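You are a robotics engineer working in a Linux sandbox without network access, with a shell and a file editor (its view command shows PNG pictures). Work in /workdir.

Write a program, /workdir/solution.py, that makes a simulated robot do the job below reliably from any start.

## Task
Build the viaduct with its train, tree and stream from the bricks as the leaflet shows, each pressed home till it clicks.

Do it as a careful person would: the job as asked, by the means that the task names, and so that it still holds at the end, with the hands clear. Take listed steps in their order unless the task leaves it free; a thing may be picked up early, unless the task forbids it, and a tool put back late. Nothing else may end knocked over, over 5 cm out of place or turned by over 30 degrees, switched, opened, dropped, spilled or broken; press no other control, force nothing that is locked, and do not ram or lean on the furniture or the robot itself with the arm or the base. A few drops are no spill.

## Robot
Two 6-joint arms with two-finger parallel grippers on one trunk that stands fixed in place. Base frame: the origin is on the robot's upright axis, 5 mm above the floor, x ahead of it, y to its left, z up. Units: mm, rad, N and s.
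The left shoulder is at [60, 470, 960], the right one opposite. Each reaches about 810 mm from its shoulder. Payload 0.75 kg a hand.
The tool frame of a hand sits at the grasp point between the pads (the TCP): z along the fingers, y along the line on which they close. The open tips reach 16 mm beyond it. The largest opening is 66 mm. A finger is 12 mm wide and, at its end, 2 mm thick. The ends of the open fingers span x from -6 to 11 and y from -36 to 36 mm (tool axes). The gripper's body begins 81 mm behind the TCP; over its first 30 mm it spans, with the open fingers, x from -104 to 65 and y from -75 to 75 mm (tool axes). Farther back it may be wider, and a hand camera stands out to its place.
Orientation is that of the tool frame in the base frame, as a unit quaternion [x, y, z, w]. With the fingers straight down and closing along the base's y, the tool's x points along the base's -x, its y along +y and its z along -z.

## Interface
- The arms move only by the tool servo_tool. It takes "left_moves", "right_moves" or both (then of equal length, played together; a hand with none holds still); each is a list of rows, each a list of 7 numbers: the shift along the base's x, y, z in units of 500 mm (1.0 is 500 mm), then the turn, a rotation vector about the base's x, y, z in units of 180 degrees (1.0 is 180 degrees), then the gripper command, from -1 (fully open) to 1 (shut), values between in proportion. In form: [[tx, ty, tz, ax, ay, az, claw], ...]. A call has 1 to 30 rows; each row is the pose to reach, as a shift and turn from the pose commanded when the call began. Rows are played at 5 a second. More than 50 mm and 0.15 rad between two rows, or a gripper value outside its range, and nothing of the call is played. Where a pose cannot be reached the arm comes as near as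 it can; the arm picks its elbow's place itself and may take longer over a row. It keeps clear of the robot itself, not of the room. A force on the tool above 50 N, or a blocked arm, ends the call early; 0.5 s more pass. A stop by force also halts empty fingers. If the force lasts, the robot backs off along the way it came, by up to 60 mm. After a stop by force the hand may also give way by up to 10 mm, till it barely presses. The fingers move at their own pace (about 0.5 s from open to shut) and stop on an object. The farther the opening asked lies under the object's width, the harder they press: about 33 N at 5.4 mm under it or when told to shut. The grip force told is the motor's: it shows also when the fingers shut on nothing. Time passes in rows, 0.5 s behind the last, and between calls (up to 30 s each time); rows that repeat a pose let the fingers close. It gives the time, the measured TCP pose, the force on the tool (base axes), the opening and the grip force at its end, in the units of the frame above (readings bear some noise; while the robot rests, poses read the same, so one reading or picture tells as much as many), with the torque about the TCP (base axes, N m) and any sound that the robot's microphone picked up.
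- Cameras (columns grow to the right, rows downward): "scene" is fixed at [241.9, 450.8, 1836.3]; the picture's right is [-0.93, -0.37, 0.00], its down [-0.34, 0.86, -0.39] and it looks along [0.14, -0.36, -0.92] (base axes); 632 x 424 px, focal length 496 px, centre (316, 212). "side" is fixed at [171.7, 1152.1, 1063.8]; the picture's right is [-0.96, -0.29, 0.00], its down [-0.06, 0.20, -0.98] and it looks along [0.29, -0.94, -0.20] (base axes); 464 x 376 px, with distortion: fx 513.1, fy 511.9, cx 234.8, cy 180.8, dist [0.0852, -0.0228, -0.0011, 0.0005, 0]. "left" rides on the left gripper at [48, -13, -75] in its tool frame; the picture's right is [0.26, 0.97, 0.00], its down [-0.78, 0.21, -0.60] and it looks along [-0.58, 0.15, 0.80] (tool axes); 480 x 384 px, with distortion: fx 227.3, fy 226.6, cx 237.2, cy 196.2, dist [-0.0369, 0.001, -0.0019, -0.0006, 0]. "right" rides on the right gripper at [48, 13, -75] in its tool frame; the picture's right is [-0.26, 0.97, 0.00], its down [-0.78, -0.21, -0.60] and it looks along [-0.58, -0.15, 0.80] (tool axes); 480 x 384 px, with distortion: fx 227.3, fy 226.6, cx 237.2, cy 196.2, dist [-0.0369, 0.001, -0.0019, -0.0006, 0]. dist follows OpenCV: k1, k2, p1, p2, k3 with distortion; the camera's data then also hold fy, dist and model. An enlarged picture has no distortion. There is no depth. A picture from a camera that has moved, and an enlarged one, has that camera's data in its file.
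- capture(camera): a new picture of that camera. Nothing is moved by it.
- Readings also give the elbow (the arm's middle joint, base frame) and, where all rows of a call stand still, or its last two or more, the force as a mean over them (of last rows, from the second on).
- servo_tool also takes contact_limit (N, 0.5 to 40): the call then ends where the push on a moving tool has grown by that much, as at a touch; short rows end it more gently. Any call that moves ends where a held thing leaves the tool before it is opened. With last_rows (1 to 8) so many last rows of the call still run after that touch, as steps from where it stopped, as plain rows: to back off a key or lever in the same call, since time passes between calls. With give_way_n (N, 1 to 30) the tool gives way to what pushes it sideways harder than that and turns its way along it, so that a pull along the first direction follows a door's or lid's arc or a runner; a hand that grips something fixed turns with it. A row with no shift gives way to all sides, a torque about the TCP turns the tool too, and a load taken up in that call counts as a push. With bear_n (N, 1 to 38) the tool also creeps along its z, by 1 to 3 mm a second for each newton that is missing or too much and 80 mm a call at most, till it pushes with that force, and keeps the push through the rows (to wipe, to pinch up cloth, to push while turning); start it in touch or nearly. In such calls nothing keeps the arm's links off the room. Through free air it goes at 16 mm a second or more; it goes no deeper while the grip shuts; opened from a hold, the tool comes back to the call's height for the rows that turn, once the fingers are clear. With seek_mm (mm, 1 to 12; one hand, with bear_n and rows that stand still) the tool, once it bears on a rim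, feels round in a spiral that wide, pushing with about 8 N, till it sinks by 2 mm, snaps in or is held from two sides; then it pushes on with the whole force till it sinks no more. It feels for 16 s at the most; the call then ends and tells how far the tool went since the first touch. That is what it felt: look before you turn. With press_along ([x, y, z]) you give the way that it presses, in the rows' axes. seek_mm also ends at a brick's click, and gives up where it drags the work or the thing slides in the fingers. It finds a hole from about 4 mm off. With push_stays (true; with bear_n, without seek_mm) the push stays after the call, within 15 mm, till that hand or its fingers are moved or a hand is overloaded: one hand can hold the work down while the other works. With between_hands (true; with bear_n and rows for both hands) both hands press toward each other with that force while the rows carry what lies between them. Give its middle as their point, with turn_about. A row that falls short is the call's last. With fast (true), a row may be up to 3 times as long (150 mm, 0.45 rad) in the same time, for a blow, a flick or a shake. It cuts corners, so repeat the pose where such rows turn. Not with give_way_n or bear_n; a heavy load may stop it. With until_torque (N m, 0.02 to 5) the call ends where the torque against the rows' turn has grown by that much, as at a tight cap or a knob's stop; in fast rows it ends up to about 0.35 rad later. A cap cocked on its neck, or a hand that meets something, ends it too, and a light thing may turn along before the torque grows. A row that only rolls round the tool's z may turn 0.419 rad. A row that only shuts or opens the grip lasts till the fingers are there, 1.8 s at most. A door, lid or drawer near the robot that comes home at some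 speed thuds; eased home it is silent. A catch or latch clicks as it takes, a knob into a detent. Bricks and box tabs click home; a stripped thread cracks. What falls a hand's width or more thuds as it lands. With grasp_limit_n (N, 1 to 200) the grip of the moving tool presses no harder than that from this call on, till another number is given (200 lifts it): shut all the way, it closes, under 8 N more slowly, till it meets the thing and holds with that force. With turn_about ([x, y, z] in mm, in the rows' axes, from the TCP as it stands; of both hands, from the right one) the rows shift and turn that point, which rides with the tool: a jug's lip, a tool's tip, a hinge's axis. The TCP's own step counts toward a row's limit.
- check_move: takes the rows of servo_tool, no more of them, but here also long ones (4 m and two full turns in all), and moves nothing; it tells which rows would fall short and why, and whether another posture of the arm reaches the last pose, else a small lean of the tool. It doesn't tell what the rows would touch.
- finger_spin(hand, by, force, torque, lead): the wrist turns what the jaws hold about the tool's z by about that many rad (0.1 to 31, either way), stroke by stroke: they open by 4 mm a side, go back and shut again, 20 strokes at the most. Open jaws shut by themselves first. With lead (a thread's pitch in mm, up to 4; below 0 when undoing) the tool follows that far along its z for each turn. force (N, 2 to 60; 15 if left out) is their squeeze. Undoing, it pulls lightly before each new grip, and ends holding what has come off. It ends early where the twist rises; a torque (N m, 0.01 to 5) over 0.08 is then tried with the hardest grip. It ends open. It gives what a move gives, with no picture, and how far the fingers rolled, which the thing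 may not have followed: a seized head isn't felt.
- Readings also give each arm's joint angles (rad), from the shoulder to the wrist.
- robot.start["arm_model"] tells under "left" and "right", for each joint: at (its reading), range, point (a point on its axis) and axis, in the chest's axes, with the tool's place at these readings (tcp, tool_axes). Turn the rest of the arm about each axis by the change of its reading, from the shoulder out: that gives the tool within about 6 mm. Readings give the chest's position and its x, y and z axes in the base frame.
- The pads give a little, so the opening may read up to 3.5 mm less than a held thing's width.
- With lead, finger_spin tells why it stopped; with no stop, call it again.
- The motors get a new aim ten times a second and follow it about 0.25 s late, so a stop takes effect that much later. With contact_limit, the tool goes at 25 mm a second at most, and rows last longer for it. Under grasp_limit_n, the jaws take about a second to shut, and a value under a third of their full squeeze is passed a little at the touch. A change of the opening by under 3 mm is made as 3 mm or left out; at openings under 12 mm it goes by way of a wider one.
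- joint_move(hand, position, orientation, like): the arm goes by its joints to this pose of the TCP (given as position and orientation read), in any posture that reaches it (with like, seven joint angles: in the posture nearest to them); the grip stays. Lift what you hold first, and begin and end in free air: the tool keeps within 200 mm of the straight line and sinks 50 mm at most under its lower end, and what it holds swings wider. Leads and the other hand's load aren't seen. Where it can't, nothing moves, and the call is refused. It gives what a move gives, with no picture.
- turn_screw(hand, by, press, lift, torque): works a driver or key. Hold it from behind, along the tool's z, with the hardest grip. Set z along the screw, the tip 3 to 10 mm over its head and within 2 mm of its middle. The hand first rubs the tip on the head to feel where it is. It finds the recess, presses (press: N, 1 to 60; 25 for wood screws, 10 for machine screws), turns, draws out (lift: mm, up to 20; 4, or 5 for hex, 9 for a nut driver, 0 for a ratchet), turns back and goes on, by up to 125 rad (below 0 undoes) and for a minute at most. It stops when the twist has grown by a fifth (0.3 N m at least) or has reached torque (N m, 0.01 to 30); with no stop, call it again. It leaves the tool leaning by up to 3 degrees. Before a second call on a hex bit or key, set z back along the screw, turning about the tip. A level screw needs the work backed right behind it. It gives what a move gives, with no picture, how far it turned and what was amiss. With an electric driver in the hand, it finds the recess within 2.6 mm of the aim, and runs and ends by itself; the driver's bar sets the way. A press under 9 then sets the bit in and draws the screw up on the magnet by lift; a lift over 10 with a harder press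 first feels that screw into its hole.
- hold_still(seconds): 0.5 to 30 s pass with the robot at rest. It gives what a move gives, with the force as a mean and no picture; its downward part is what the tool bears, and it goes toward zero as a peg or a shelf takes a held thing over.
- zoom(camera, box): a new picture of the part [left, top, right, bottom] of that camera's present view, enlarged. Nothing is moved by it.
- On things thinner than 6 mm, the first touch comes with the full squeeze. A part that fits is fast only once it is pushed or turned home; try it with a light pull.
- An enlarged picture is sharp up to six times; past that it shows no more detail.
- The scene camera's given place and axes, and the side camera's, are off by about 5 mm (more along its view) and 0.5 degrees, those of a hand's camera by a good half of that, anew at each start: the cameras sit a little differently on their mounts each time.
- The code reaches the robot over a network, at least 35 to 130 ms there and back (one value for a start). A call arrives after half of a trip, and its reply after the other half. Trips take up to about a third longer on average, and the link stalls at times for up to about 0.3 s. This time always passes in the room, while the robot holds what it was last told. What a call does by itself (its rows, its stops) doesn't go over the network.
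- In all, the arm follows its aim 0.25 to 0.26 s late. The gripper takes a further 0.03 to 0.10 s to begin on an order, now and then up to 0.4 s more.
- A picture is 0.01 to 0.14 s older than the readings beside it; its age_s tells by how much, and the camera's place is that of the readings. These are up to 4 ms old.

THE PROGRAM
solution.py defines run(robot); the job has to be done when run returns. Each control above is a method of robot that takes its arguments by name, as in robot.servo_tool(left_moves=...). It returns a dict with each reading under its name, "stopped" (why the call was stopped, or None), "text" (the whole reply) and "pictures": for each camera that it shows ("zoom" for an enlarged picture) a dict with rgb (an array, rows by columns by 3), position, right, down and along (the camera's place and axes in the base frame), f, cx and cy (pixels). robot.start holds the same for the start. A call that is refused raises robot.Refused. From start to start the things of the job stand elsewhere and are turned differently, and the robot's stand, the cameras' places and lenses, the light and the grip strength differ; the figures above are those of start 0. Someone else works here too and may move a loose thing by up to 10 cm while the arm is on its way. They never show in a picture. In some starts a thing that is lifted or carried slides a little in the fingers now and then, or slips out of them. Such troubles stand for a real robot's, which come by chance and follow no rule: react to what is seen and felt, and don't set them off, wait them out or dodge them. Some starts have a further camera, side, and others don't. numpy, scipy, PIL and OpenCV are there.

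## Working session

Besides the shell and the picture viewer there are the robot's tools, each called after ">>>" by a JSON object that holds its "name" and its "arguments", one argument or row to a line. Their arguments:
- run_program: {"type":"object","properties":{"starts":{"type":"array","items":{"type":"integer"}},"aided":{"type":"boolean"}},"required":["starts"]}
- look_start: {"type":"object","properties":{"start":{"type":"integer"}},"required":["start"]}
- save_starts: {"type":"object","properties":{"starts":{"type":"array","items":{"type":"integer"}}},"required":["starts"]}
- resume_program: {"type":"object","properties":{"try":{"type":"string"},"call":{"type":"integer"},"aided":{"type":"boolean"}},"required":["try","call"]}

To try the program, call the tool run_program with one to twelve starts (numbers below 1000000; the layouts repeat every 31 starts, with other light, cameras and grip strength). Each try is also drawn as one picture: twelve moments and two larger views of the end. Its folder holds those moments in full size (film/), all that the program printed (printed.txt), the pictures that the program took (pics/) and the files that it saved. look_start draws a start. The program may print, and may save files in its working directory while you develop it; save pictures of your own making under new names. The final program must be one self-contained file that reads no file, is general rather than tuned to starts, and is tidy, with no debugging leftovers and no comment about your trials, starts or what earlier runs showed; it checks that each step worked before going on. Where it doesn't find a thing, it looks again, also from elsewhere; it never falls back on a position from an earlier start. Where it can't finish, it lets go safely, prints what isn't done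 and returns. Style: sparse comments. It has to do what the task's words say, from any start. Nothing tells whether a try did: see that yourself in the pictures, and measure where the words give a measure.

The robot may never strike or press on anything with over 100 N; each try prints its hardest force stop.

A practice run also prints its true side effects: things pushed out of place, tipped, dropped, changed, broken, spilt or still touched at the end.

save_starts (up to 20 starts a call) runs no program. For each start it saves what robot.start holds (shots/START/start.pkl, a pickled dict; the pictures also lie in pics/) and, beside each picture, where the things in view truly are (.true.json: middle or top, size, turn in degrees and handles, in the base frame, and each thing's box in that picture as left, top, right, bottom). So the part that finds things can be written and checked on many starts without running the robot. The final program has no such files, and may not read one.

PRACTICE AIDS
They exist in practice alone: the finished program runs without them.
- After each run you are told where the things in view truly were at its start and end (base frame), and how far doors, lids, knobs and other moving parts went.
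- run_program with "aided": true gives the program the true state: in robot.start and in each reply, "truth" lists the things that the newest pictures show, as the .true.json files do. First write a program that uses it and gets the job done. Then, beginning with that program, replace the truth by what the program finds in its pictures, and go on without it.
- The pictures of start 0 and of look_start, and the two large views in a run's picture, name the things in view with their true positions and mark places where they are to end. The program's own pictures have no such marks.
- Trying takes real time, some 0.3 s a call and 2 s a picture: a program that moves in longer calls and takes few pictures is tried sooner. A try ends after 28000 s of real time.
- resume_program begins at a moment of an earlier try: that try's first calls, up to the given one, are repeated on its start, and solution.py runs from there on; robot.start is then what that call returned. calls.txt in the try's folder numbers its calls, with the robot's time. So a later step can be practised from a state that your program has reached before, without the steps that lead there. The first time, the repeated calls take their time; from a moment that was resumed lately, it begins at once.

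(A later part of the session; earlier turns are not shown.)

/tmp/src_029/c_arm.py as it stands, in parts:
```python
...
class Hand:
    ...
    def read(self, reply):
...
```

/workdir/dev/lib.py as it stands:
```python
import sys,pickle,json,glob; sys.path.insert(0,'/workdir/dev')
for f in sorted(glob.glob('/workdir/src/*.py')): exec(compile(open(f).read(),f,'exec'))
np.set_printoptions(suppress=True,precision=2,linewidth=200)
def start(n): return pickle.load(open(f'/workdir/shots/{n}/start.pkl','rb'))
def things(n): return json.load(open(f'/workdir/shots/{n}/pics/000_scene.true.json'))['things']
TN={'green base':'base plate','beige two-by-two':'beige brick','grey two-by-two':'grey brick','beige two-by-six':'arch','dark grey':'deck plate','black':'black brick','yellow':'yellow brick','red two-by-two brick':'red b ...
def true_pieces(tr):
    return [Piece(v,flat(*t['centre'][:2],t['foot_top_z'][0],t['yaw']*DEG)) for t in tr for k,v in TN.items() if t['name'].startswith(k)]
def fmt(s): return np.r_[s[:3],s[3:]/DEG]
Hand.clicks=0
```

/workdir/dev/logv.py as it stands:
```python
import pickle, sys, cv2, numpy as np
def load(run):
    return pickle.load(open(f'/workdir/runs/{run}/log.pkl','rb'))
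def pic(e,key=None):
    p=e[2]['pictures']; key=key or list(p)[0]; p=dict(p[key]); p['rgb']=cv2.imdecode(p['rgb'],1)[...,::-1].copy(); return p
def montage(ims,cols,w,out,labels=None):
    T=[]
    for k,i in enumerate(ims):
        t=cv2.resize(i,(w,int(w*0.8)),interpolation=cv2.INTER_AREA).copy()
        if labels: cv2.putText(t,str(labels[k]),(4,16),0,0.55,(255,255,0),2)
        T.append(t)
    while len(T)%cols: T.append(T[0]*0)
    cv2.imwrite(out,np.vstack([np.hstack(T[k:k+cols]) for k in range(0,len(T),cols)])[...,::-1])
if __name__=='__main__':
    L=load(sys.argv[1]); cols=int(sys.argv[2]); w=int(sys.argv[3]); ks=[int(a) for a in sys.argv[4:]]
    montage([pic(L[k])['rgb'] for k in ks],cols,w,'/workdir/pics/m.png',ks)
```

>>> {"name": "run_program", "arguments": {
  "starts": [118,119,120,121,122,123,124,125,126,127,128,129]
}}

```text
start 118: the program ran to its end; ended at 690 s after 613 calls; force stops 0; side effects: none; picture: runs/030_start118/film.png
truly, at the start (base frame, mm): green base plate middle [346.0, 220.0, 752.0], turned 102.0 degrees; beige two-by-two brick middle [287.0, 537.0, 758.0], turned 158.0 degrees; beige two-by-two brick middle [512.0, -38.0, 758.0], turned 166.0 degrees; beige two-by-two brick middle [523.0, 103.0, 758.0], turned -180.0 degrees; grey two-by-two brick middle [526.0, 185.0, 758.0], turned -87.0 degrees; grey two-by-two brick middle [583.0, 134.0, 758.0], turned 75.0 degrees; grey two-by-two brick middle [435.0, 231.0, 758.0], turned -142.0 degrees; beige two-by-six arch brick middle [407.0, -29.0, 758.0], turned -78.0 degrees; beige two-by-six arch brick middle [328.0, -87.0, 758.0], turned -77.0 degrees; dark grey two-by-four building plate middle [371.0, 485.0, 752.0], turned -38.0 degrees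; dark grey two-by-four building plate middle [519.0, 491.0, 752.0], turned -7.0 degrees; dark grey two-by-four building plate middle [485.0, 419.0, 752.0], turned 28.0 degrees; black two-by-four brick middle [584.0, -19.0, 758.0], turned -62.0 degrees; yellow two-by-three brick middle [501.0, 563.0, 758.0], turned 22.0 degrees; red two-by-two brick middle [349.0, 59.0, 758.0], turned -134.0 degrees; red two-by-two sloped brick middle [442.0, 485.0, 758.0], turned 124.0 degrees
truly, at the end (base frame, mm): green base plate middle [322.0, 238.0, 752.0], turned 101.0 degrees; beige two-by-two brick middle [325.0, 140.0, 765.0], turned 101.0 degrees; beige two-by-two brick middle [287.0, 328.0, 765.0], turned -169.0 degrees; beige two-by-two brick middle [306.0, 234.0, 765.0], turned -79.0 degrees; grey two-by-two brick middle [306.0, 234.0, 784.0], turned -79.0 degrees; grey two-by-two brick middle [287.0, 328.0, 784.0], turned -79.0 degrees; grey two-by-two brick middle [325.0, 140.0, 784.0], turned -79.0 degrees; beige two-by-six arch brick middle [316.0, 187.0, 803.0], turned 101.0 degrees; beige two-by-six arch brick middle [297.0, 281.0, 803.0], turned 101.0 degrees; dark grey two-by-four building plate middle [306.0, 234.0, 816.0], turned 101.0 degrees; dark grey two-by-four building plate middle [293.0, 297.0, 816.0], turned -79.0 degrees; dark grey two-by-four building plate middle [319.0, 172.0, 816.0], turned 101.0 degrees; black two-by-four brick middle [303.0, 250.0, 829.0], turned -79.0 degrees; yellow two-by-three brick middle [317.0, 180.0, 829.0], turned -79.0 degrees; red two-by-two brick middle [306.0, 234.0, 848.0], turned -169.0 degrees; red two-by-two sloped brick middle [300.0, 266.0, 848.0], turned 101.0 degrees
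While setting the deck plate in place: no studs where the deck plate should be. Looking again.

start 119: the program ran to its end; ended at 794 s after 593 calls; force stops 0; side effects: none; picture: runs/030_start119/film.png
truly, at the start (base frame, mm): green base plate middle [390.0, 129.0, 756.0], turned 96.0 degrees; beige two-by-two brick middle [525.0, 304.0, 763.0], turned -102.0 degrees; beige two-by-two brick middle [646.0, -66.0, 763.0], turned 90.0 degrees; beige two-by-two brick middle [638.0, -175.0, 763.0], turned -150.0 degrees; grey two-by-two brick middle [599.0, 300.0, 763.0], turned -80.0 degrees; grey two-by-two brick middle [598.0, 0.0, 763.0], turned -115.0 degrees; grey two-by-two brick middle [619.0, 82.0, 763.0], turned -162.0 degrees; beige two-by-six arch brick middle [427.0, -124.0, 763.0], turned -84.0 degrees; beige two-by-six arch brick middle [349.0, -86.0, 763.0], turned -118.0 degrees; dark grey two-by-four building plate middle [407.0, 434.0, 756.0], turned 137.0 degrees; dark grey two-by-four building plate middle [497.0, 414.0, 756.0], turned -86.0 degrees; dark grey two-by-four building plate middle [583.0, 373.0, 756.0], turned -13.0 degrees; black two-by-four brick middle [502.0, -66.0, 763.0], turned 61.0 degrees; yellow two-by-three brick middle [313.0, 392.0, 763.0], turned 177.0 degrees; red two-by-two brick middle [487.0, 26.0, 763.0], turned -133.0 degrees; red two-by-two sloped brick middle [552.0, 457.0, 763.0], turned 145.0 degrees
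truly, at the end (base frame, mm): green base plate middle [376.0, 137.0, 756.0], turned 95.0 degrees; beige two-by-two brick middle [383.0, 234.0, 769.0], turned 95.0 degrees; beige two-by-two brick middle [401.0, 43.0, 769.0], turned -175.0 degrees; beige two-by-two brick middle [392.0, 139.0, 769.0], turned -85.0 degrees; grey two-by-two brick middle [383.0, 234.0, 788.0], turned -175.0 degrees; grey two-by-two brick middle [401.0, 43.0, 788.0], turned -85.0 degrees; grey two-by-two brick middle [392.0, 139.0, 788.0], turned 95.0 degrees; beige two-by-six arch brick middle [397.0, 91.0, 807.0], turned -85.0 degrees; beige two-by-six arch brick middle [388.0, 187.0, 807.0], turned 95.0 degrees; dark grey two-by-four building plate middle [392.0, 139.0, 820.0], turned -85.0 degrees; dark grey two-by-four building plate middle [386.0, 203.0, 820.0], turned -85.0 degrees; dark grey two-by-four building plate middle [398.0, 75.0, 820.0], turned -85.0 degrees; black two-by-four brick middle [394.0, 123.0, 833.0], turned -85.0 degrees; yellow two-by-three brick middle [387.0, 195.0, 833.0], turned 95.0 degrees; red two-by-two brick middle [392.0, 139.0, 852.0], turned -85.0 degrees; red two-by-two sloped brick middle [395.0, 107.0, 852.0], turned -85.0 degrees

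start 120: the program ran to its end; ended at 638 s after 487 calls; force stops 0; side effects: none; picture: runs/030_start120/film.png
truly, at the start (base frame, mm): green base plate middle [392.0, 99.0, 748.0], turned 79.0 degrees; beige two-by-two brick middle [440.0, 326.0, 755.0], turned 72.0 degrees; beige two-by-two brick middle [507.0, -260.0, 755.0], turned 68.0 degrees; beige two-by-two brick middle [561.0, -202.0, 755.0], turned 123.0 degrees; grey two-by-two brick middle [488.0, -1.0, 755.0], turned -82.0 degrees; grey two-by-two brick middle [415.0, -70.0, 755.0], turned 37.0 degrees; grey two-by-two brick middle [491.0, 92.0, 755.0], turned 45.0 degrees; beige two-by-six arch brick middle [354.0, -153.0, 755.0], turned -101.0 degrees; beige two-by-six arch brick middle [304.0, -80.0, 755.0], turned -103.0 degrees; dark grey two-by-four building plate middle [365.0, 322.0, 748.0], turned 82.0 degrees; dark grey two-by-four building plate middle [659.0, 352.0, 748.0], turned 82.0 degrees; dark grey two-by-four building plate middle [565.0, 355.0, 748.0], turned 92.0 degrees; black two-by-four brick middle [487.0, -143.0, 755.0], turned -58.0 degrees; yellow two-by-three brick middle [430.0, 414.0, 755.0], turned 48.0 degrees; red two-by-two brick middle [394.0, -227.0, 755.0], turned -152.0 degrees; red two-by-two sloped brick middle [488.0, 229.0, 755.0], turned 11.0 degrees
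truly, at the end (base frame, mm): green base plate middle [381.0, 105.0, 748.0], turned 78.0 degrees; beige two-by-two brick middle [416.0, 196.0, 761.0], turned 168.0 degrees; beige two-by-two brick middle [397.0, 102.0, 761.0], turned 168.0 degrees; beige two-by-two brick middle [378.0, 8.0, 761.0], turned -102.0 degrees; grey two-by-two brick middle [378.0, 8.0, 780.0], turned -11.0 degrees; grey two-by-two brick middle [397.0, 102.0, 780.0], turned 78.0 degrees; grey two-by-two brick middle [416.0, 196.0, 780.0], turned 78.0 degrees; beige two-by-six arch brick middle [387.0, 55.0, 800.0], turned 78.0 degrees; beige two-by-six arch brick middle [406.0, 149.0, 800.0], turned -102.0 degrees; dark grey two-by-four building plate middle [409.0, 165.0, 812.0], turned 78.0 degrees; dark grey two-by-four building plate middle [384.0, 39.0, 812.0], turned 78.0 degrees; dark grey two-by-four building plate middle [397.0, 102.0, 812.0], turned -102.0 degrees; black two-by-four brick middle [393.0, 86.0, 825.0], turned -102.0 degrees; yellow two-by-three brick middle [408.0, 157.0, 825.0], turned -102.0 degrees; red two-by-two brick middle [396.0, 102.0, 844.0], turned -102.0 degrees; red two-by-two sloped brick middle [390.0, 71.0, 845.0], turned -102.0 degrees

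start 121: the program ran to its end; ended at 612 s after 469 calls; force stops 0; side effects: none; picture: runs/030_start121/film.png
truly, at the start (base frame, mm): green base plate middle [360.0, 62.0, 739.0], turned 86.0 degrees; beige two-by-two brick middle [578.0, 336.0, 746.0], turned 144.0 degrees; beige two-by-two brick middle [562.0, -81.0, 746.0], turned 76.0 degrees; beige two-by-two brick middle [433.0, -250.0, 746.0], turned -168.0 degrees; grey two-by-two brick middle [456.0, 71.0, 746.0], turned 171.0 degrees; grey two-by-two brick middle [473.0, -68.0, 746.0], turned 158.0 degrees; grey two-by-two brick middle [592.0, 137.0, 746.0], turned -3.0 degrees; beige two-by-six arch brick middle [351.0, -193.0, 746.0], turned -94.0 degrees; beige two-by-six arch brick middle [266.0, -176.0, 746.0], turned 72.0 degrees; dark grey two-by-four building plate middle [581.0, 210.0, 739.0], turned 34.0 degrees; dark grey two-by-four building plate middle [378.0, 343.0, 739.0], turned 53.0 degrees; dark grey two-by-four building plate middle [478.0, 214.0, 739.0], turned -60.0 degrees; black two-by-four brick middle [512.0, -234.0, 746.0], turned -59.0 degrees; yellow two-by-three brick middle [303.0, 345.0, 746.0], turned -100.0 degrees; red two-by-two brick middle [534.0, -161.0, 746.0], turned -159.0 degrees; red two-by-two sloped brick middle [461.0, 313.0, 746.0], turned -146.0 degrees
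truly, at the end (base frame, mm): green base plate middle [353.0, 63.0, 739.0], turned 84.0 degrees; beige two-by-two brick middle [379.0, 157.0, 752.0], turned 84.0 degrees; beige two-by-two brick middle [360.0, -34.0, 752.0], turned 84.0 degrees; beige two-by-two brick middle [369.0, 62.0, 752.0], turned 174.0 degrees; grey two-by-two brick middle [379.0, 157.0, 771.0], turned 174.0 degrees; grey two-by-two brick middle [360.0, -34.0, 771.0], turned 174.0 degrees; grey two-by-two brick middle [369.0, 62.0, 771.0], turned -96.0 degrees; beige two-by-six arch brick middle [374.0, 110.0, 791.0], turned 84.0 degrees; beige two-by-six arch brick middle [364.0, 14.0, 791.0], turned -96.0 degrees; dark grey two-by-four building plate middle [363.0, -2.0, 803.0], turned -96.0 degrees; dark grey two-by-four building plate middle [369.0, 62.0, 803.0], turned 84.0 degrees; dark grey two-by-four building plate middle [376.0, 126.0, 803.0], turned 84.0 degrees; black two-by-four brick middle [368.0, 46.0, 816.0], turned 84.0 degrees; yellow two-by-three brick middle [375.0, 118.0, 816.0], turned 84.0 degrees; red two-by-two brick middle [369.0, 62.0, 835.0], turned -96.0 degrees; red two-by-two sloped brick middle [366.0, 30.0, 835.0], turned -96.0 degrees

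start 122: the program ran to its end; ended at 654 s after 515 calls; force stops 0; side effects: none; picture: runs/030_start122/film.png
truly, at the start (base frame, mm): green base plate middle [387.0, 40.0, 758.0], turned 77.0 degrees; beige two-by-two brick middle [516.0, 244.0, 764.0], turned -158.0 degrees; beige two-by-two brick middle [351.0, -194.0, 764.0], turned -130.0 degrees; beige two-by-two brick middle [334.0, 152.0, 764.0], turned -105.0 degrees; grey two-by-two brick middle [615.0, 69.0, 764.0], turned -95.0 degrees; grey two-by-two brick middle [360.0, -124.0, 764.0], turned 73.0 degrees; grey two-by-two brick middle [643.0, 132.0, 764.0], turned 40.0 degrees; beige two-by-six arch brick middle [582.0, -145.0, 764.0], turned -116.0 degrees; beige two-by-six arch brick middle [292.0, -135.0, 764.0], turned -105.0 degrees; dark grey two-by-four building plate middle [382.0, 249.0, 758.0], turned -161.0 degrees; dark grey two-by-four building plate middle [511.0, 329.0, 758.0], turned 106.0 degrees; dark grey two-by-four building plate middle [595.0, 257.0, 758.0], turned 160.0 degrees; black two-by-four brick middle [470.0, -188.0, 764.0], turned 79.0 degrees; yellow two-by-three brick middle [465.0, 176.0, 764.0], turned -10.0 degrees; red two-by-two brick middle [507.0, -291.0, 764.0], turned 163.0 degrees; red two-by-two sloped brick middle [640.0, 312.0, 764.0], turned 16.0 degrees
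truly, at the end (base frame, mm): green base plate middle [384.0, 45.0, 758.0], turned 78.0 degrees; beige two-by-two brick middle [420.0, 135.0, 771.0], turned 168.0 degrees; beige two-by-two brick middle [379.0, -52.0, 771.0], turned 78.0 degrees; beige two-by-two brick middle [399.0, 42.0, 771.0], turned 168.0 degrees; grey two-by-two brick middle [379.0, -52.0, 790.0], turned -102.0 degrees; grey two-by-two brick middle [399.0, 42.0, 790.0], turned -12.0 degrees; grey two-by-two brick middle [420.0, 136.0, 790.0], turned -12.0 degrees; beige two-by-six arch brick middle [389.0, -5.0, 809.0], turned -102.0 degrees; beige two-by-six arch brick middle [409.0, 89.0, 809.0], turned -102.0 degrees; dark grey two-by-four building plate middle [413.0, 104.0, 822.0], turned 78.0 degrees; dark grey two-by-four building plate middle [399.0, 42.0, 822.0], turned -102.0 degrees; dark grey two-by-four building plate middle [386.0, -21.0, 822.0], turned 78.0 degrees; black two-by-four brick middle [396.0, 26.0, 835.0], turned 78.0 degrees; yellow two-by-three brick middle [411.0, 96.0, 835.0], turned -102.0 degrees; red two-by-two brick middle [399.0, 42.0, 854.0], turned 168.0 degrees; red two-by-two sloped brick middle [392.0, 10.0, 854.0], turned -102.0 degrees
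While setting the arch in place: no studs where the arch should be. Looking again.

start 123: the program ran to its end; ended at 784 s after 621 calls; force stops 0; side effects: none; picture: runs/030_start123/film.png
truly, at the start (base frame, mm): green base plate middle [365.0, 285.0, 745.0], turned 106.0 degrees; beige two-by-two brick middle [388.0, 502.0, 752.0], turned 107.0 degrees; beige two-by-two brick middle [603.0, 212.0, 752.0], turned 114.0 degrees; beige two-by-two brick middle [471.0, 36.0, 752.0], turned -101.0 degrees; grey two-by-two brick middle [517.0, 315.0, 752.0], turned -93.0 degrees; grey two-by-two brick middle [292.0, 231.0, 752.0], turned -164.0 degrees; grey two-by-two brick middle [587.0, 328.0, 752.0], turned 159.0 degrees; beige two-by-six arch brick middle [622.0, 105.0, 752.0], turned 94.0 degrees; beige two-by-six arch brick middle [391.0, -22.0, 752.0], turned 24.0 degrees; dark grey two-by-four building plate middle [308.0, 552.0, 745.0], turned 129.0 degrees; dark grey two-by-four building plate middle [272.0, 454.0, 745.0], turned -58.0 degrees; dark grey two-by-four building plate middle [478.0, 534.0, 745.0], turned -48.0 degrees; black two-by-four brick middle [532.0, 78.0, 752.0], turned -83.0 degrees; yellow two-by-three brick middle [249.0, 553.0, 752.0], turned -72.0 degrees; red two-by-two brick middle [538.0, -4.0, 752.0], turned -109.0 degrees; red two-by-two sloped brick middle [391.0, 616.0, 752.0], turned -25.0 degrees
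truly, at the end (base frame, mm): green base plate middle [354.0, 282.0, 745.0], turned 105.0 degrees; beige two-by-two brick middle [363.0, 185.0, 758.0], turned 15.0 degrees; beige two-by-two brick middle [314.0, 371.0, 758.0], turned -75.0 degrees; beige two-by-two brick middle [339.0, 278.0, 758.0], turned 15.0 degrees; grey two-by-two brick middle [338.0, 278.0, 777.0], turned 105.0 degrees; grey two-by-two brick middle [363.0, 185.0, 777.0], turned -166.0 degrees; grey two-by-two brick middle [314.0, 371.0, 777.0], turned 15.0 degrees; beige two-by-six arch brick middle [326.0, 324.0, 797.0], turned -76.0 degrees; beige two-by-six arch brick middle [351.0, 231.0, 797.0], turned 105.0 degrees; dark grey two-by-four building plate middle [338.0, 278.0, 809.0], turned -75.0 degrees; dark grey two-by-four building plate middle [322.0, 340.0, 809.0], turned 104.0 degrees; dark grey two-by-four building plate middle [355.0, 216.0, 809.0], turned -75.0 degrees; black two-by-four brick middle [334.0, 293.0, 822.0], turned -75.0 degrees; yellow two-by-three brick middle [353.0, 224.0, 822.0], turned 105.0 degrees; red two-by-two brick middle [339.0, 278.0, 841.0], turned 15.0 degrees; red two-by-two sloped brick middle [330.0, 309.0, 841.0], turned 105.0 degrees

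start 124: the program ran to its end; ended at 845 s after 685 calls; force stops 0; side effects: none; picture: runs/030_start124/film.png
truly, at the start (base frame, mm): green base plate middle [434.0, 136.0, 743.0], turned 77.0 degrees; beige two-by-two brick middle [597.0, 312.0, 749.0], turned 100.0 degrees; beige two-by-two brick middle [429.0, -200.0, 749.0], turned 90.0 degrees; beige two-by-two brick middle [476.0, -87.0, 749.0], turned 86.0 degrees; grey two-by-two brick middle [569.0, 158.0, 749.0], turned 171.0 degrees; grey two-by-two brick middle [355.0, -3.0, 749.0], turned 140.0 degrees; grey two-by-two brick middle [585.0, 231.0, 749.0], turned -155.0 degrees; beige two-by-six arch brick middle [388.0, -116.0, 749.0], turned -102.0 degrees; beige two-by-six arch brick middle [318.0, -115.0, 749.0], turned 96.0 degrees; dark grey two-by-four building plate middle [600.0, 404.0, 743.0], turned 177.0 degrees; dark grey two-by-four building plate middle [702.0, 321.0, 743.0], turned 169.0 degrees; dark grey two-by-four building plate middle [696.0, 257.0, 743.0], turned -16.0 degrees; black two-by-four brick middle [586.0, -183.0, 749.0], turned 53.0 degrees; yellow two-by-three brick middle [458.0, 427.0, 749.0], turned -101.0 degrees; red two-by-two brick middle [471.0, -149.0, 749.0], turned -41.0 degrees; red two-by-two sloped brick middle [696.0, 374.0, 749.0], turned -112.0 degrees
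truly, at the end (base frame, mm): green base plate middle [444.0, 122.0, 743.0], turned 76.0 degrees; beige two-by-two brick middle [483.0, 211.0, 756.0], turned -14.0 degrees; beige two-by-two brick middle [459.0, 118.0, 756.0], turned 76.0 degrees; beige two-by-two brick middle [436.0, 25.0, 756.0], turned 76.0 degrees; grey two-by-two brick middle [459.0, 118.0, 775.0], turned 166.0 degrees; grey two-by-two brick middle [483.0, 211.0, 775.0], turned 166.0 degrees; grey two-by-two brick middle [436.0, 25.0, 775.0], turned -104.0 degrees; beige two-by-six arch brick middle [448.0, 72.0, 794.0], turned -104.0 degrees; beige two-by-six arch brick middle [471.0, 165.0, 794.0], turned 76.0 degrees; dark grey two-by-four building plate middle [475.0, 180.0, 807.0], turned 76.0 degrees; dark grey two-by-four building plate middle [444.0, 56.0, 807.0], turned 76.0 degrees; dark grey two-by-four building plate middle [460.0, 118.0, 807.0], turned -104.0 degrees; black two-by-four brick middle [456.0, 103.0, 820.0], turned -104.0 degrees; yellow two-by-three brick middle [473.0, 173.0, 820.0], turned -104.0 degrees; red two-by-two brick middle [459.0, 118.0, 839.0], turned 76.0 degrees; red two-by-two sloped brick middle [452.0, 87.0, 839.0], turned -104.0 degrees
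While setting the grey brick in place: no studs where the grey brick should be. Looking again.

start 125: the program ran to its end; ended at 958 s after 758 calls; force stops 0; side effects: none; picture: runs/030_start125/film.png
truly, at the start (base frame, mm): green base plate middle [414.0, 139.0, 740.0], turned 96.0 degrees; beige two-by-two brick middle [625.0, 237.0, 747.0], turned -116.0 degrees; beige two-by-two brick middle [409.0, -155.0, 747.0], turned -166.0 degrees; beige two-by-two brick middle [402.0, -215.0, 747.0], turned -167.0 degrees; grey two-by-two brick middle [565.0, 208.0, 747.0], turned 88.0 degrees; grey two-by-two brick middle [590.0, -204.0, 747.0], turned -141.0 degrees; grey two-by-two brick middle [547.0, -35.0, 747.0], turned 19.0 degrees; beige two-by-six arch brick middle [323.0, -47.0, 747.0], turned -69.0 degrees; beige two-by-six arch brick middle [286.0, -192.0, 747.0], turned 76.0 degrees; dark grey two-by-four building plate middle [505.0, 354.0, 740.0], turned 86.0 degrees; dark grey two-by-four building plate middle [442.0, 360.0, 740.0], turned -100.0 degrees; dark grey two-by-four building plate middle [559.0, 283.0, 740.0], turned -98.0 degrees; black two-by-four brick middle [606.0, -100.0, 747.0], turned -18.0 degrees; yellow two-by-three brick middle [365.0, 318.0, 747.0], turned 83.0 degrees; red two-by-two brick middle [466.0, -219.0, 747.0], turned -148.0 degrees; red two-by-two sloped brick middle [568.0, 361.0, 747.0], turned 87.0 degrees
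truly, at the end (base frame, mm): green base plate middle [403.0, 156.0, 740.0], turned 100.0 degrees; beige two-by-two brick middle [402.0, 253.0, 753.0], turned -170.0 degrees; beige two-by-two brick middle [419.0, 159.0, 753.0], turned -170.0 degrees; beige two-by-two brick middle [436.0, 64.0, 753.0], turned 100.0 degrees; grey two-by-two brick middle [402.0, 253.0, 772.0], turned 10.0 degrees; grey two-by-two brick middle [419.0, 159.0, 773.0], turned -170.0 degrees; grey two-by-two brick middle [436.0, 64.0, 773.0], turned -80.0 degrees; beige two-by-six arch brick middle [410.0, 206.0, 792.0], turned -80.0 degrees; beige two-by-six arch brick middle [427.0, 111.0, 792.0], turned -80.0 degrees; dark grey two-by-four building plate middle [430.0, 96.0, 805.0], turned 100.0 degrees; dark grey two-by-four building plate middle [407.0, 222.0, 804.0], turned -80.0 degrees; dark grey two-by-four building plate middle [419.0, 159.0, 805.0], turned 100.0 degrees; black two-by-four brick middle [422.0, 143.0, 817.0], turned -80.0 degrees; yellow two-by-three brick middle [409.0, 214.0, 817.0], turned 100.0 degrees; red two-by-two brick middle [419.0, 159.0, 837.0], turned 100.0 degrees; red two-by-two sloped brick middle [424.0, 127.0, 837.0], turned -80.0 degrees
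While setting the red slope in place: the base plate is not where it was. Looking again.
While setting the red slope in place: the base plate is not where it was. Looking again.
While setting the red slope in place: the base plate is not where it was. Looking again.

start 126: the program ran to its end; ended at 663 s after 538 calls; force stops 0; side effects: none; picture: runs/030_start126/film.png
truly, at the start (base frame, mm): green base plate middle [403.0, 223.0, 751.0], turned 87.0 degrees; beige two-by-two brick middle [515.0, 430.0, 757.0], turned 22.0 degrees; beige two-by-two brick middle [597.0, -97.0, 757.0], turned -46.0 degrees; beige two-by-two brick middle [403.0, -10.0, 757.0], turned 75.0 degrees; grey two-by-two brick middle [610.0, 130.0, 757.0], turned 160.0 degrees; grey two-by-two brick middle [322.0, 266.0, 757.0], turned 13.0 degrees; grey two-by-two brick middle [570.0, 215.0, 757.0], turned 108.0 degrees; beige two-by-six arch brick middle [514.0, -78.0, 757.0], turned -179.0 degrees; beige two-by-six arch brick middle [343.0, 33.0, 757.0], turned -94.0 degrees; dark grey two-by-four building plate middle [627.0, 478.0, 751.0], turned 111.0 degrees; dark grey two-by-four building plate middle [437.0, 503.0, 751.0], turned -97.0 degrees; dark grey two-by-four building plate middle [588.0, 370.0, 751.0], turned 157.0 degrees; black two-by-four brick middle [552.0, 5.0, 757.0], turned -94.0 degrees; yellow two-by-three brick middle [367.0, 546.0, 757.0], turned -36.0 degrees; red two-by-two brick middle [608.0, 13.0, 757.0], turned 141.0 degrees; red two-by-two sloped brick middle [368.0, 490.0, 757.0], turned 2.0 degrees
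truly, at the end (base frame, mm): green base plate middle [394.0, 236.0, 751.0], turned 87.0 degrees; beige two-by-two brick middle [373.0, 142.0, 763.0], turned -93.0 degrees; beige two-by-two brick middle [384.0, 333.0, 763.0], turned -3.0 degrees; beige two-by-two brick middle [378.0, 237.0, 763.0], turned 177.0 degrees; grey two-by-two brick middle [384.0, 333.0, 783.0], turned -93.0 degrees; grey two-by-two brick middle [373.0, 142.0, 783.0], turned 87.0 degrees; grey two-by-two brick middle [378.0, 237.0, 783.0], turned -3.0 degrees; beige two-by-six arch brick middle [381.0, 285.0, 802.0], turned -93.0 degrees; beige two-by-six arch brick middle [376.0, 190.0, 802.0], turned -93.0 degrees; dark grey two-by-four building plate middle [382.0, 301.0, 815.0], turned 87.0 degrees; dark grey two-by-four building plate middle [375.0, 174.0, 815.0], turned -93.0 degrees; dark grey two-by-four building plate middle [378.0, 237.0, 815.0], turned 87.0 degrees; black two-by-four brick middle [379.0, 253.0, 827.0], turned 87.0 degrees; yellow two-by-three brick middle [375.0, 182.0, 827.0], turned 87.0 degrees; red two-by-two brick middle [378.0, 238.0, 847.0], turned -93.0 degrees; red two-by-two sloped brick middle [380.0, 269.0, 847.0], turned 87.0 degrees

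start 127: the program ran to its end; ended at 686 s after 512 calls; force stops 0; side effects: none; picture: runs/030_start127/film.png
truly, at the start (base frame, mm): green base plate middle [368.0, 164.0, 750.0], turned -90.0 degrees; beige two-by-two brick middle [483.0, 264.0, 756.0], turned 83.0 degrees; beige two-by-two brick middle [318.0, 3.0, 756.0], turned -42.0 degrees; beige two-by-two brick middle [560.0, -224.0, 756.0], turned 138.0 degrees; grey two-by-two brick middle [503.0, -7.0, 756.0], turned -98.0 degrees; grey two-by-two brick middle [281.0, -201.0, 756.0], turned -154.0 degrees; grey two-by-two brick middle [569.0, 83.0, 756.0], turned -121.0 degrees; beige two-by-six arch brick middle [566.0, -156.0, 756.0], turned 160.0 degrees; beige two-by-six arch brick middle [324.0, -110.0, 756.0], turned 74.0 degrees; dark grey two-by-four building plate middle [497.0, 340.0, 750.0], turned 84.0 degrees; dark grey two-by-four building plate middle [434.0, 349.0, 750.0], turned -102.0 degrees; dark grey two-by-four building plate middle [544.0, 247.0, 750.0], turned -126.0 degrees; black two-by-four brick middle [437.0, -30.0, 756.0], turned -81.0 degrees; yellow two-by-three brick middle [358.0, 346.0, 756.0], turned 157.0 degrees; red two-by-two brick middle [359.0, -251.0, 756.0], turned 58.0 degrees; red two-by-two sloped brick middle [623.0, 322.0, 756.0], turned 77.0 degrees
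truly, at the end (base frame, mm): green base plate middle [357.0, 173.0, 750.0], turned -87.0 degrees; beige two-by-two brick middle [345.0, 76.0, 763.0], turned -87.0 degrees; beige two-by-two brick middle [341.0, 172.0, 763.0], turned 93.0 degrees; beige two-by-two brick middle [337.0, 268.0, 763.0], turned -88.0 degrees; grey two-by-two brick middle [341.0, 172.0, 782.0], turned 3.0 degrees; grey two-by-two brick middle [337.0, 268.0, 782.0], turned -178.0 degrees; grey two-by-two brick middle [345.0, 76.0, 782.0], turned -177.0 degrees; beige two-by-six arch brick middle [339.0, 220.0, 801.0], turned -87.0 degrees; beige two-by-six arch brick middle [343.0, 124.0, 801.0], turned -87.0 degrees; dark grey two-by-four building plate middle [344.0, 108.0, 814.0], turned 93.0 degrees; dark grey two-by-four building plate middle [341.0, 172.0, 814.0], turned -87.0 degrees; dark grey two-by-four building plate middle [338.0, 236.0, 814.0], turned -87.0 degrees; black two-by-four brick middle [340.0, 188.0, 827.0], turned 93.0 degrees; yellow two-by-three brick middle [344.0, 116.0, 827.0], turned -87.0 degrees; red two-by-two brick middle [341.0, 172.0, 846.0], turned 3.0 degrees; red two-by-two sloped brick middle [339.0, 204.0, 846.0], turned 93.0 degrees

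start 128: the program ran to its end; ended at 739 s after 568 calls; force stops 0; side effects: none; picture: runs/030_start128/film.png
truly, at the start (base frame, mm): green base plate middle [395.0, 102.0, 744.0], turned -92.0 degrees; beige two-by-two brick middle [606.0, 359.0, 750.0], turned -17.0 degrees; beige two-by-two brick middle [523.0, -186.0, 750.0], turned -3.0 degrees; beige two-by-two brick middle [383.0, -260.0, 750.0], turned 89.0 degrees; grey two-by-two brick middle [531.0, 187.0, 750.0], turned -125.0 degrees; grey two-by-two brick middle [446.0, -241.0, 750.0], turned -66.0 degrees; grey two-by-two brick middle [562.0, -6.0, 750.0], turned -108.0 degrees; beige two-by-six arch brick middle [284.0, -235.0, 750.0], turned 156.0 degrees; beige two-by-six arch brick middle [307.0, -122.0, 750.0], turned -101.0 degrees; dark grey two-by-four building plate middle [515.0, 325.0, 744.0], turned 82.0 degrees; dark grey two-by-four building plate middle [453.0, 335.0, 744.0], turned -103.0 degrees; dark grey two-by-four building plate middle [590.0, 246.0, 744.0], turned -168.0 degrees; black two-by-four brick middle [567.0, -99.0, 750.0], turned 146.0 degrees; yellow two-by-three brick middle [392.0, 378.0, 750.0], turned -163.0 degrees; red two-by-two brick middle [520.0, -246.0, 750.0], turned 92.0 degrees; red two-by-two sloped brick middle [653.0, 305.0, 750.0], turned -129.0 degrees
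truly, at the end (base frame, mm): green base plate middle [381.0, 106.0, 744.0], turned -92.0 degrees; beige two-by-two brick middle [400.0, 202.0, 756.0], turned -92.0 degrees; beige two-by-two brick middle [394.0, 10.0, 756.0], turned -2.0 degrees; beige two-by-two brick middle [397.0, 106.0, 756.0], turned -2.0 degrees; grey two-by-two brick middle [400.0, 202.0, 776.0], turned -92.0 degrees; grey two-by-two brick middle [397.0, 106.0, 776.0], turned -92.0 degrees; grey two-by-two brick middle [394.0, 10.0, 776.0], turned -92.0 degrees; beige two-by-six arch brick middle [395.0, 58.0, 795.0], turned 88.0 degrees; beige two-by-six arch brick middle [398.0, 154.0, 795.0], turned -92.0 degrees; dark grey two-by-four building plate middle [397.0, 106.0, 808.0], turned -92.0 degrees; dark grey two-by-four building plate middle [399.0, 170.0, 808.0], turned 88.0 degrees; dark grey two-by-four building plate middle [395.0, 42.0, 808.0], turned 88.0 degrees; black two-by-four brick middle [396.0, 90.0, 820.0], turned 88.0 degrees; yellow two-by-three brick middle [399.0, 162.0, 820.0], turned 88.0 degrees; red two-by-two brick middle [397.0, 106.0, 840.0], turned -92.0 degrees; red two-by-two sloped brick middle [396.0, 74.0, 840.0], turned -92.0 degrees

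start 129: the program ran to its end; ended at 686 s after 509 calls; force stops 0; side effects: none; picture: runs/030_start129/film.png
truly, at the start (base frame, mm): green base plate middle [402.0, 131.0, 757.0], turned 85.0 degrees; beige two-by-two brick middle [664.0, 423.0, 764.0], turned -111.0 degrees; beige two-by-two brick middle [467.0, -165.0, 764.0], turned 134.0 degrees; beige two-by-two brick middle [467.0, -73.0, 764.0], turned -88.0 degrees; grey two-by-two brick middle [496.0, 68.0, 764.0], turned 133.0 degrees; grey two-by-two brick middle [470.0, -16.0, 764.0], turned -161.0 degrees; grey two-by-two brick middle [589.0, 261.0, 764.0], turned -21.0 degrees; beige two-by-six arch brick middle [389.0, -125.0, 764.0], turned -95.0 degrees; beige two-by-six arch brick middle [384.0, -20.0, 764.0], turned 177.0 degrees; dark grey two-by-four building plate middle [632.0, 329.0, 757.0], turned -39.0 degrees; dark grey two-by-four building plate middle [448.0, 438.0, 757.0], turned 89.0 degrees; dark grey two-by-four building plate middle [439.0, 327.0, 757.0], turned -137.0 degrees; black two-by-four brick middle [306.0, -164.0, 764.0], turned 61.0 degrees; yellow two-by-three brick middle [522.0, 430.0, 764.0], turned 18.0 degrees; red two-by-two brick middle [584.0, -161.0, 764.0], turned -179.0 degrees; red two-by-two sloped brick middle [508.0, 318.0, 764.0], turned -148.0 degrees
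truly, at the end (base frame, mm): green base plate middle [391.0, 143.0, 757.0], turned 86.0 degrees; beige two-by-two brick middle [414.0, 238.0, 770.0], turned 176.0 degrees; beige two-by-two brick middle [407.0, 142.0, 770.0], turned 86.0 degrees; beige two-by-two brick middle [400.0, 46.0, 770.0], turned -94.0 degrees; grey two-by-two brick middle [407.0, 142.0, 789.0], turned 176.0 degrees; grey two-by-two brick middle [400.0, 46.0, 789.0], turned -94.0 degrees; grey two-by-two brick middle [414.0, 238.0, 789.0], turned 176.0 degrees; beige two-by-six arch brick middle [410.0, 190.0, 808.0], turned -94.0 degrees; beige two-by-six arch brick middle [403.0, 94.0, 808.0], turned 86.0 degrees; dark grey two-by-four building plate middle [407.0, 142.0, 821.0], turned -94.0 degrees; dark grey two-by-four building plate middle [402.0, 78.0, 821.0], turned -94.0 degrees; dark grey two-by-four building plate middle [412.0, 206.0, 821.0], turned 86.0 degrees; black two-by-four brick middle [406.0, 126.0, 834.0], turned -94.0 degrees; yellow two-by-three brick middle [411.0, 198.0, 834.0], turned -94.0 degrees; red two-by-two brick middle [407.0, 142.0, 853.0], turned 176.0 degrees; red two-by-two sloped brick middle [404.0, 110.0, 853.0], turned -94.0 degrees
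While setting the white plate in place: no studs where the white plate should be. Looking again.
```

```bash
cd /workdir; python3 dev/tr.py $(ls runs | grep ^030) | cut -c1-250; cat > dev/ends.py <<'E'
# ends.py PREFIX : net clicks and a montage of the end views
import sys,glob,re,cv2,numpy as np,os
for d in sorted(glob.glob('/workdir/runs/%s*'%sys.argv[1])):
    t=open(d+'/trace.txt').read() if os.path.exists(d+'/trace.txt') else ''; print(d[-3:],t.count('click')-t.count('pop'),end=' | ')
print(sorted(os.listdir(d+'/film')),cv2.imread(d+'/film.png').shape)
E
python3 dev/ends.py 030; head -c 600 runs/030_start129/calls.txt
```

```text
--- 030_start118
 survey 19/19 |
#30 lift l beige c1.3 ln-0 o22 P18 o2 P18 o1 g1.6/0.6 !click P18 g0.8/0.5 | 13 R
#145 lift l beige c1.1 ln-0 o9 !click, pop P18 o1 g1.6/0.6 !click P18 g1.0/0.5 |
#180 lift l grey c0.5 ln-0 o4 !click P18 !pop g0.9/0.4 !click P18 g0.7/0.4 |
#204 lift l grey c0.5 ln-0 o10 !click P18 !pop g1.1/0.5 !click P18 g0.8/0.5 |
#239 lift l grey c2.1 ln-12 o5 P18 o5 P18 o2 P18 o1 g0.3/0.1 !click P18 g-0.2/0.1 | 4 6
#317 #320 T:no studs where the deck plate should be survey 11/11 | 4pf 4 5pf 8 R 5 4pf 6pf 4 10f 4
#587 lift l lime round c2.3 ln-12 o4 !click P18 !pop g0.6/0.5 !click P18 g0.0/0.4 END real=1316 |
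--- 030_start119
 survey 19/19 | 7pf R
#75 lift l beige c1.7 ln-12 o12 !click, pop P18 o1 g0.7/0.0 !click P18 g0.6/0.2 |
#119 drag r beige c8.1 ln40 | 10pf 7pf R 4
#225 drag l grey c7.7 ln40 | 4 4 R 9 4 4 5 4 R 4 4pf 7pf R 5 13f 4 10 END real=1361
--- 030_start120
 survey 19/19 | 4 7 4pf 4 5
#140 lift r grey c3.9 ln-22 o7 !click P18 !pop g1.1/0.3 !click P18 g1.2/0.4 | 4 5 7 5
#254 drag l deck plate c2.0 ln15 | 5 4 5 R 4 7 R 5
#400 drag l blue plate c3.8 ln20 !pop, click !pop | 13f 4 4 END real=1089
--- 030_start121
 survey 19/19 | R 4 6 5 6 4 6pf 4 7 6 5 4 4 7 4 5 4 R 10 7pf 4 END real=1004
--- 030_start122
 survey 19/19 | R 4 4 7 4 4 4 5
#174 #177 T:no studs where the arch should be survey 12/12 | 5 4pf 5 5 8p 5
#341 lift r red c4.5 ln20 o6 !click P18 !pop g-0.4/0.7 !click P18 g-0.4/0.7 | 5 7
#413 drag r blue plate c10.9 ln45 | R 10f 4pf 4 END real=1125
--- 030_start123
 survey 19/19 | R 4 6 11pf 4 10pf 18pf 4
#240 drag l arch c5.2 ln25 | 8 7pf 5pf
#331 drag l deck plate c1.9 ln15 |
#338 S(5 19 -3 0 0 0) | 6pf
#368 drag l yellow c1.3 ln5 |
#374 S(4 18 -1 0 -0 -1) |
#377 lift l yellow c3.3 ln-12 o11 P22 o2 P22 o1 g0.7/0.3 !click P18 g0.7/1.6 | 4pf 5 14pf
#506 lift l white plate c0.8 ln-0 o4 !click P18 !pop g1.5/0.6 !click P18 g1.2/0.6 |
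#534 lift l blue plate c4.5 ln20 o10 g4.5/0.5 P18 g3.3/0.7 P24 g3.3/0.6 !click P24 g0.8/0.5 | 4 4 END real=1431
--- 030_start124
 survey 19/19 | 7 R 10 4 16pf
#165 #167 T:no studs where the grey brick should be survey 15/15 | 10pf
#222 S(-6 8 -1 -0 0 -1) | 6 4 R 5 8 17
#362 drag l deck plate c4.5 ln30 |
#368 S(-4 -8 -1 0 0 -1) | 4pf 4pf R 4pf R 6pf
#498 drag l red slope c4.0 ln25 | 8pf R 6 11f 10
#641 drag l lime round c5.3 ln20 |
#649 S(-0 -5 24 -0 -0 0) lift l lime round c3.3 ln20 o12 !click P18 g0.4/0.2 END real=1502 |
--- 030_start125
 survey 19/19 | R 6 R 4 R 4pf 5pf R
#164 lift l grey c0.9 ln-0 o32 !click P18 g0.7/0.4 | R 6 4 R 5 4 4pf 4pf 5pf
#409 drag r black c3.9 ln25 | R 4pf R 4pf
#487 lift l red slope c2.7 ln-0 o5 P18 o1 g3.0/2.4 TAKEBACK |
#508 lift l red slope c4.4 ln-0 #515 T:the base plate is not where it was survey 5/5 |
#537 lift l red slope c4.6 ln-0 #544 T:the base plate is not where it was survey 5/5 |
#566 lift l red slope c8.3 ln-12 #573 T:the base plate is not where it was survey 5/5 | 11pf R 4 10f 4 R 9 END real=1649
--- 030_start126
 survey 19/19 | R 5 4
#80 drag r beige c6.7 ln25 |
#87 drag r beige c5.1 ln30 | R 4 4 14
#177 lift l grey c3.3 ln20 o10 !click, pop P18 o1 g0.1/0.3 !click P18 g0.2/0.4 | 4 R 13pf 4pf 7 4pf 6p
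#383 drag l black c4.5 ln25 | 5 4 4 4 10f 5 4 END real=1212
--- 030_start127
 survey 19/19 | 4 4 R 7 6 7 R 7 4 R 5 4pf 4 5 7 4 R 4 5 R 4
#416 drag l blue plate c5.1 ln30 | 10f 7 6 END real=1143
--- 030_start128
 survey 19/19 | 4 R 4
#74 lift r beige c2.7 ln-12 o10 P18 o2 P18 o1 g0.5/0.2 !click P18 g0.2/0.1 | 5pf R 5 5pf 4 6 4 4pf 8 6
#329 drag r black c2.7 ln20 | R 4 R 4 R 6pf R 4 R 13f 10pf 4 END real=1362
--- 030_start129
 survey 19/19 | 4 R 5 9 7 4 4 4 5 8 5 4 4 R 5pf R 4 7
#369 drag r white plate c5.6 ln30 |
#376 #378 T:no studs where the white plate should be survey 4/4 |
#392 drag r white plate c2.7 ln15 | R 4
#425 lift l blue plate c6.7 ln20 o10 g3.2/0.2 P18 g1.8/0.2 !click P24 g-0.1/0.2 | 5 4 END real=1110
118 19 | 119 19 | 120 18 | 121 19 | 122 19 | 123 19 | 124 19 | 125 19 | 126 19 | 127 19 | 128 19 | 129 19 | ['00_0s.png', '01_25s.png', '02_70s.png', '03_95s.png', '04_123s.png', '05_158s.png', '06_225s.png', '07_281s.png', '08_348s.png', '09_432s.png', '10_590s.png', '11_686s.png'] (1000, 1280, 3)
1 0.8 s joint_move
2 4.2 s servo_tool
3 5.1 s joint_move
4 8.4 s servo_tool
5 8.5 s capture
6 8.6 s zoom
7 8.7 s zoom
8 8.7 s zoom
9 8.8 s zoom
10 8.9 s zoom
11 8.9 s zoom
12 9.0 s zoom
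13 9.1 s zoom
14 9.2 s zoom
15 9.3 s zoom
16 17.3 s servo_tool
17 17.3 s zoom
18 17.4 s zoom
19 17.5 s zoom
20 21.6 s servo_tool
21 25.0 s servo_tool
22 25.3 s zoom
23 25.3 s zoom
24 25.4 s zoom
25 33.0 s servo_tool
26 33.0 s zoom
27 34.3 s servo_tool
28 35.7 s servo_tool
29 36.9 s servo_tool
30 40.3 s servo_tool
31 40.4 s zoom
32 41.6 s servo_tool
33 41.7 s zoom
34 43.4 s servo_tool
35 43.4 s zoom
36 45.1 s se
```

```bash
cd /workdir && sed -n '/^#400 ==/,/^#410/p' runs/030_start120/trace.txt | cut -c1-170; cat dev/calls.py | head -12; python3 dev/calls.py 030_start120 403 409; sed -n '/^#494/,/^#515/p' runs/030_start125/trace.txt | cut -c1-170; python3 dev/st.py 420 030_start125 505 508 515; python3 - <<'E'
import cv2,numpy as np
a=cv2.imread('/workdir/runs/030_start120/film.png')[560:]; b=cv2.imread('/workdir/pics/m.png'); cv2.imwrite('/workdir/pics/m.png',np.vstack([a,cv2.resize(b,(1280,340))]))
E
```

```text
#400 == ('blue plate', 4) t=533 real=920
#402   sight blue plate [ 0.1 -0.1 -0.3] hand [0.1 0.1 0.1]
#402 drag left:drag blue plate cost 3.8 [620. 152.] -137 lean 20 -> [575. 230. 741.]
#404   reach [0.1 1.6 1.8]
#405   ! pop, click None
#406   ! pop None
#406 == ('blue plate', 4) t=546 real=938
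#408   sight blue plate [-0.5 -0.3  0.2] hand [-0.1 -0.2  0.3]
#408 lift left:place blue plate cost 5.1 [574. 229.] -136 lean 20 -> [368. 157. 748.]
#409   reach [-1.7 -0.2 -0.7]
#413   off [  4.47   1.15 117.06   0.2    0.03  -0.19] hold [-0.3  0.1  3. ] sh 0.89 base [381.3 105.1] F 2.1
#415   off [  7.16   0.2  101.8   -0.18   0.1    0.07] hold [-0.3  0.1  2.9] sh 0.88 base [381.3 105.2] F 2.5
#417   off [ 6.59  0.85 86.15  0.25  0.01 -0.03] hold [-0.2  0.1  2.8] sh 0.88 base [381.6 105.2] F 2.3
#419   off [ 6.03  0.13 70.81  0.17  0.29 -0.02] hold [-0.2  0.1  2.7] sh 0.91 base [381.8 105. ] F 1.9
#421   off [ 6.7  -0.71 55.09  0.08  0.32  0.18] hold [-0.2  0.1  2.6] sh 0.90 base [382.  105.2] F 1.9
#423   off [ 5.65  0.19 38.55  0.01 -0.12  0.14] hold [-0.2  0.1  2.6] sh 0.90 base [382.2 104.9] F 1.7
#425   off [ 5.98  0.28 22.21 -0.37 -0.14  0.21] hold [-0.1  0.1  2.6] sh 0.92 base [382.2 104.9] F 2.7
#427   off [ 6.46 -0.61  8.63 -1.05 -0.38  0.27] hold [-0.1  0.1  2.5] sh 0.87 base [382.1 105. ] F 1.9
#429   off [ 1.18  0.57  7.04 -0.04  0.01  0.07] hold [0.  0.1 2.3] sh 0.92 base [382.1 105. ] F 2.1
#431   off [-0.32 -1.34  4.3  -0.89  0.21 -0.02] hold [0.  0.1 2.3] sh 0.91 base [381.9 105.1] F 7.2
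#433   off [-0.15  1.31  4.37 -0.01  0.03 -0.22] hold [0.  0.1 2.3] sh 0.91 base [382.2 105.1] F 4.2
#435   off [-1.21 -0.12  4.28 -0.23  0.2   0.19] hold [-0.   0.1  2.4] sh 0.92 base [382.3 105.1] F 11.3
#437   off [ 0.02 -0.02  3.64  0.06 -0.16 -0.05] hold [-0.   0.1  2.4] sh 0.91 base [381.8 104.9] F 2.3
#442   gap 4.0/0.4 sh 1.02
#443   reach [ 1.   0.1 -1.6]
#445   ! click None
#445   press 18 1
#448   gap 0.4/0.3 sh 0.99
#448 == ('brown round brick', 10) t=586 real=1013
#450   sight brown round brick [ 0.1 -0.   0. ] hand [-0.1 -0.1 -0.4]
#450 lift left:place brown round brick cost 3.3 [492. 337.] -11 lean 20 -> [341.  64. 748.]
#451   reach [ 1.4  0.7 -1.7]
#455   off [-1.39 -1.54 25.16  0.12  0.4   0.18] hold [ 2.1 -0.   9.2] sh 0.87 base [381.9 104.6] F 2.7
#457   off [-0.66 -0.68 11.03  0.   -0.08 -0.08] hold [2.1 0.  9.1] sh 0.85 base [381.9 104.3] F 1.8
#459   off [-0.01 -0.59  7.89  0.03 -0.2   0.25] hold [2.1 0.1 9.2] sh 0.85 base [381.9 104.7] F 2.5
#461   off [ 0.08 -0.58  3.25 -0.96 -0.1  -0.1 ] hold [2.1 0.1 9.1] sh 0.79 base [381.9 104.3] F 2.1
#462   ! click None
#462   press 18.8 1
#467   gap 0.2/0.2 sh 0.92
#467 == ('lime round brick', 10) t=611 real=1050
#469   sight lime round brick [ 0.1 -0.2 -0.1] hand [-0.1  0.1 -0.8]
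#469 lift left:place lime round brick cost 3.2 [546. 168.] 22 lean 20 -> [340.  64. 767.]
#470   reach [2.2 0.1 2. ]
#474   off [-0.16 -1.16 24.9   0.65  0.74  0.15] hold [ 5.  -0.  12.2] sh 0.86 base [381.1 105.1] F 1.6
#476   off [ 0.23 -0.32 10.76  0.3   0.21 -0.33] hold [ 5.  -0.  12.3] sh 0.83 base [381.1 105. ] F 1.3
#478   off [-0.31  0.9   8.02  0.22  0.36  0.08] hold [ 4.9  0.  12.2] sh 0.88 base [381.  105.3] F 2.0
#480   off [-0.07 -0.43  2.89 -0.48 -0.11  0.15] hold [ 5.   0.  12.1] sh 0.83 base [380.9 105.4] F 2.8
#481   ! click None
#481   press 18.8 1
#484   gap 0.3/0.3 sh 0.95
#487 END real=1089
import sys; sys.path.insert(0,'/workdir/dev')
from logv import *
L=load(sys.argv[1]); K0=int(sys.argv[4]) if len(sys.argv)>4 else 0
for k in range(int(sys.argv[2]),int(sys.argv[3])+1):
    e=L[k-K0]; r=e[2]
    if e[0]=='servo_tool':
        s='left' if 'left_moves' in e[1] else 'right'
        print(k,s,len(e[1][s+'_moves']),r[s+'_position'],'F',r[s+'_contact_force'],'w',r[s+'_gripper_width'],r[s+'_finger_force'],r.get('heard') or '',(r['stopped'] or '')[:60],'%.1fs'%e[3])
403 left 1 [615.7, 149.8, 807.5] F [1.6, -1.9, 1.1] w 0.0 25.9   1.0s
404 left 3 [614.1, 150.4, 777.5] F [-0.6, 0.1, 1.3] w 0.0 26.2   1.1s
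405 left 16 [565.5, 223.5, 764.9] F [7.1, -4.1, -0.3] w 0.0 25.6 pop, click  8.8s
406 left 3 [567.9, 223.8, 803.5] F [3.5, -0.9, -3.2] w 0.0 26.0 pop  1.9s
407 left 17 [575.2, 229.1, 802.2] F [0.9, -0.1, 2.5] w 45.8 0.1   3.6s
409 left 3 [573.5, 228.9, 762.8] F [-0.1, 0.0, 2.8] w 45.8 0.3   1.5s
```

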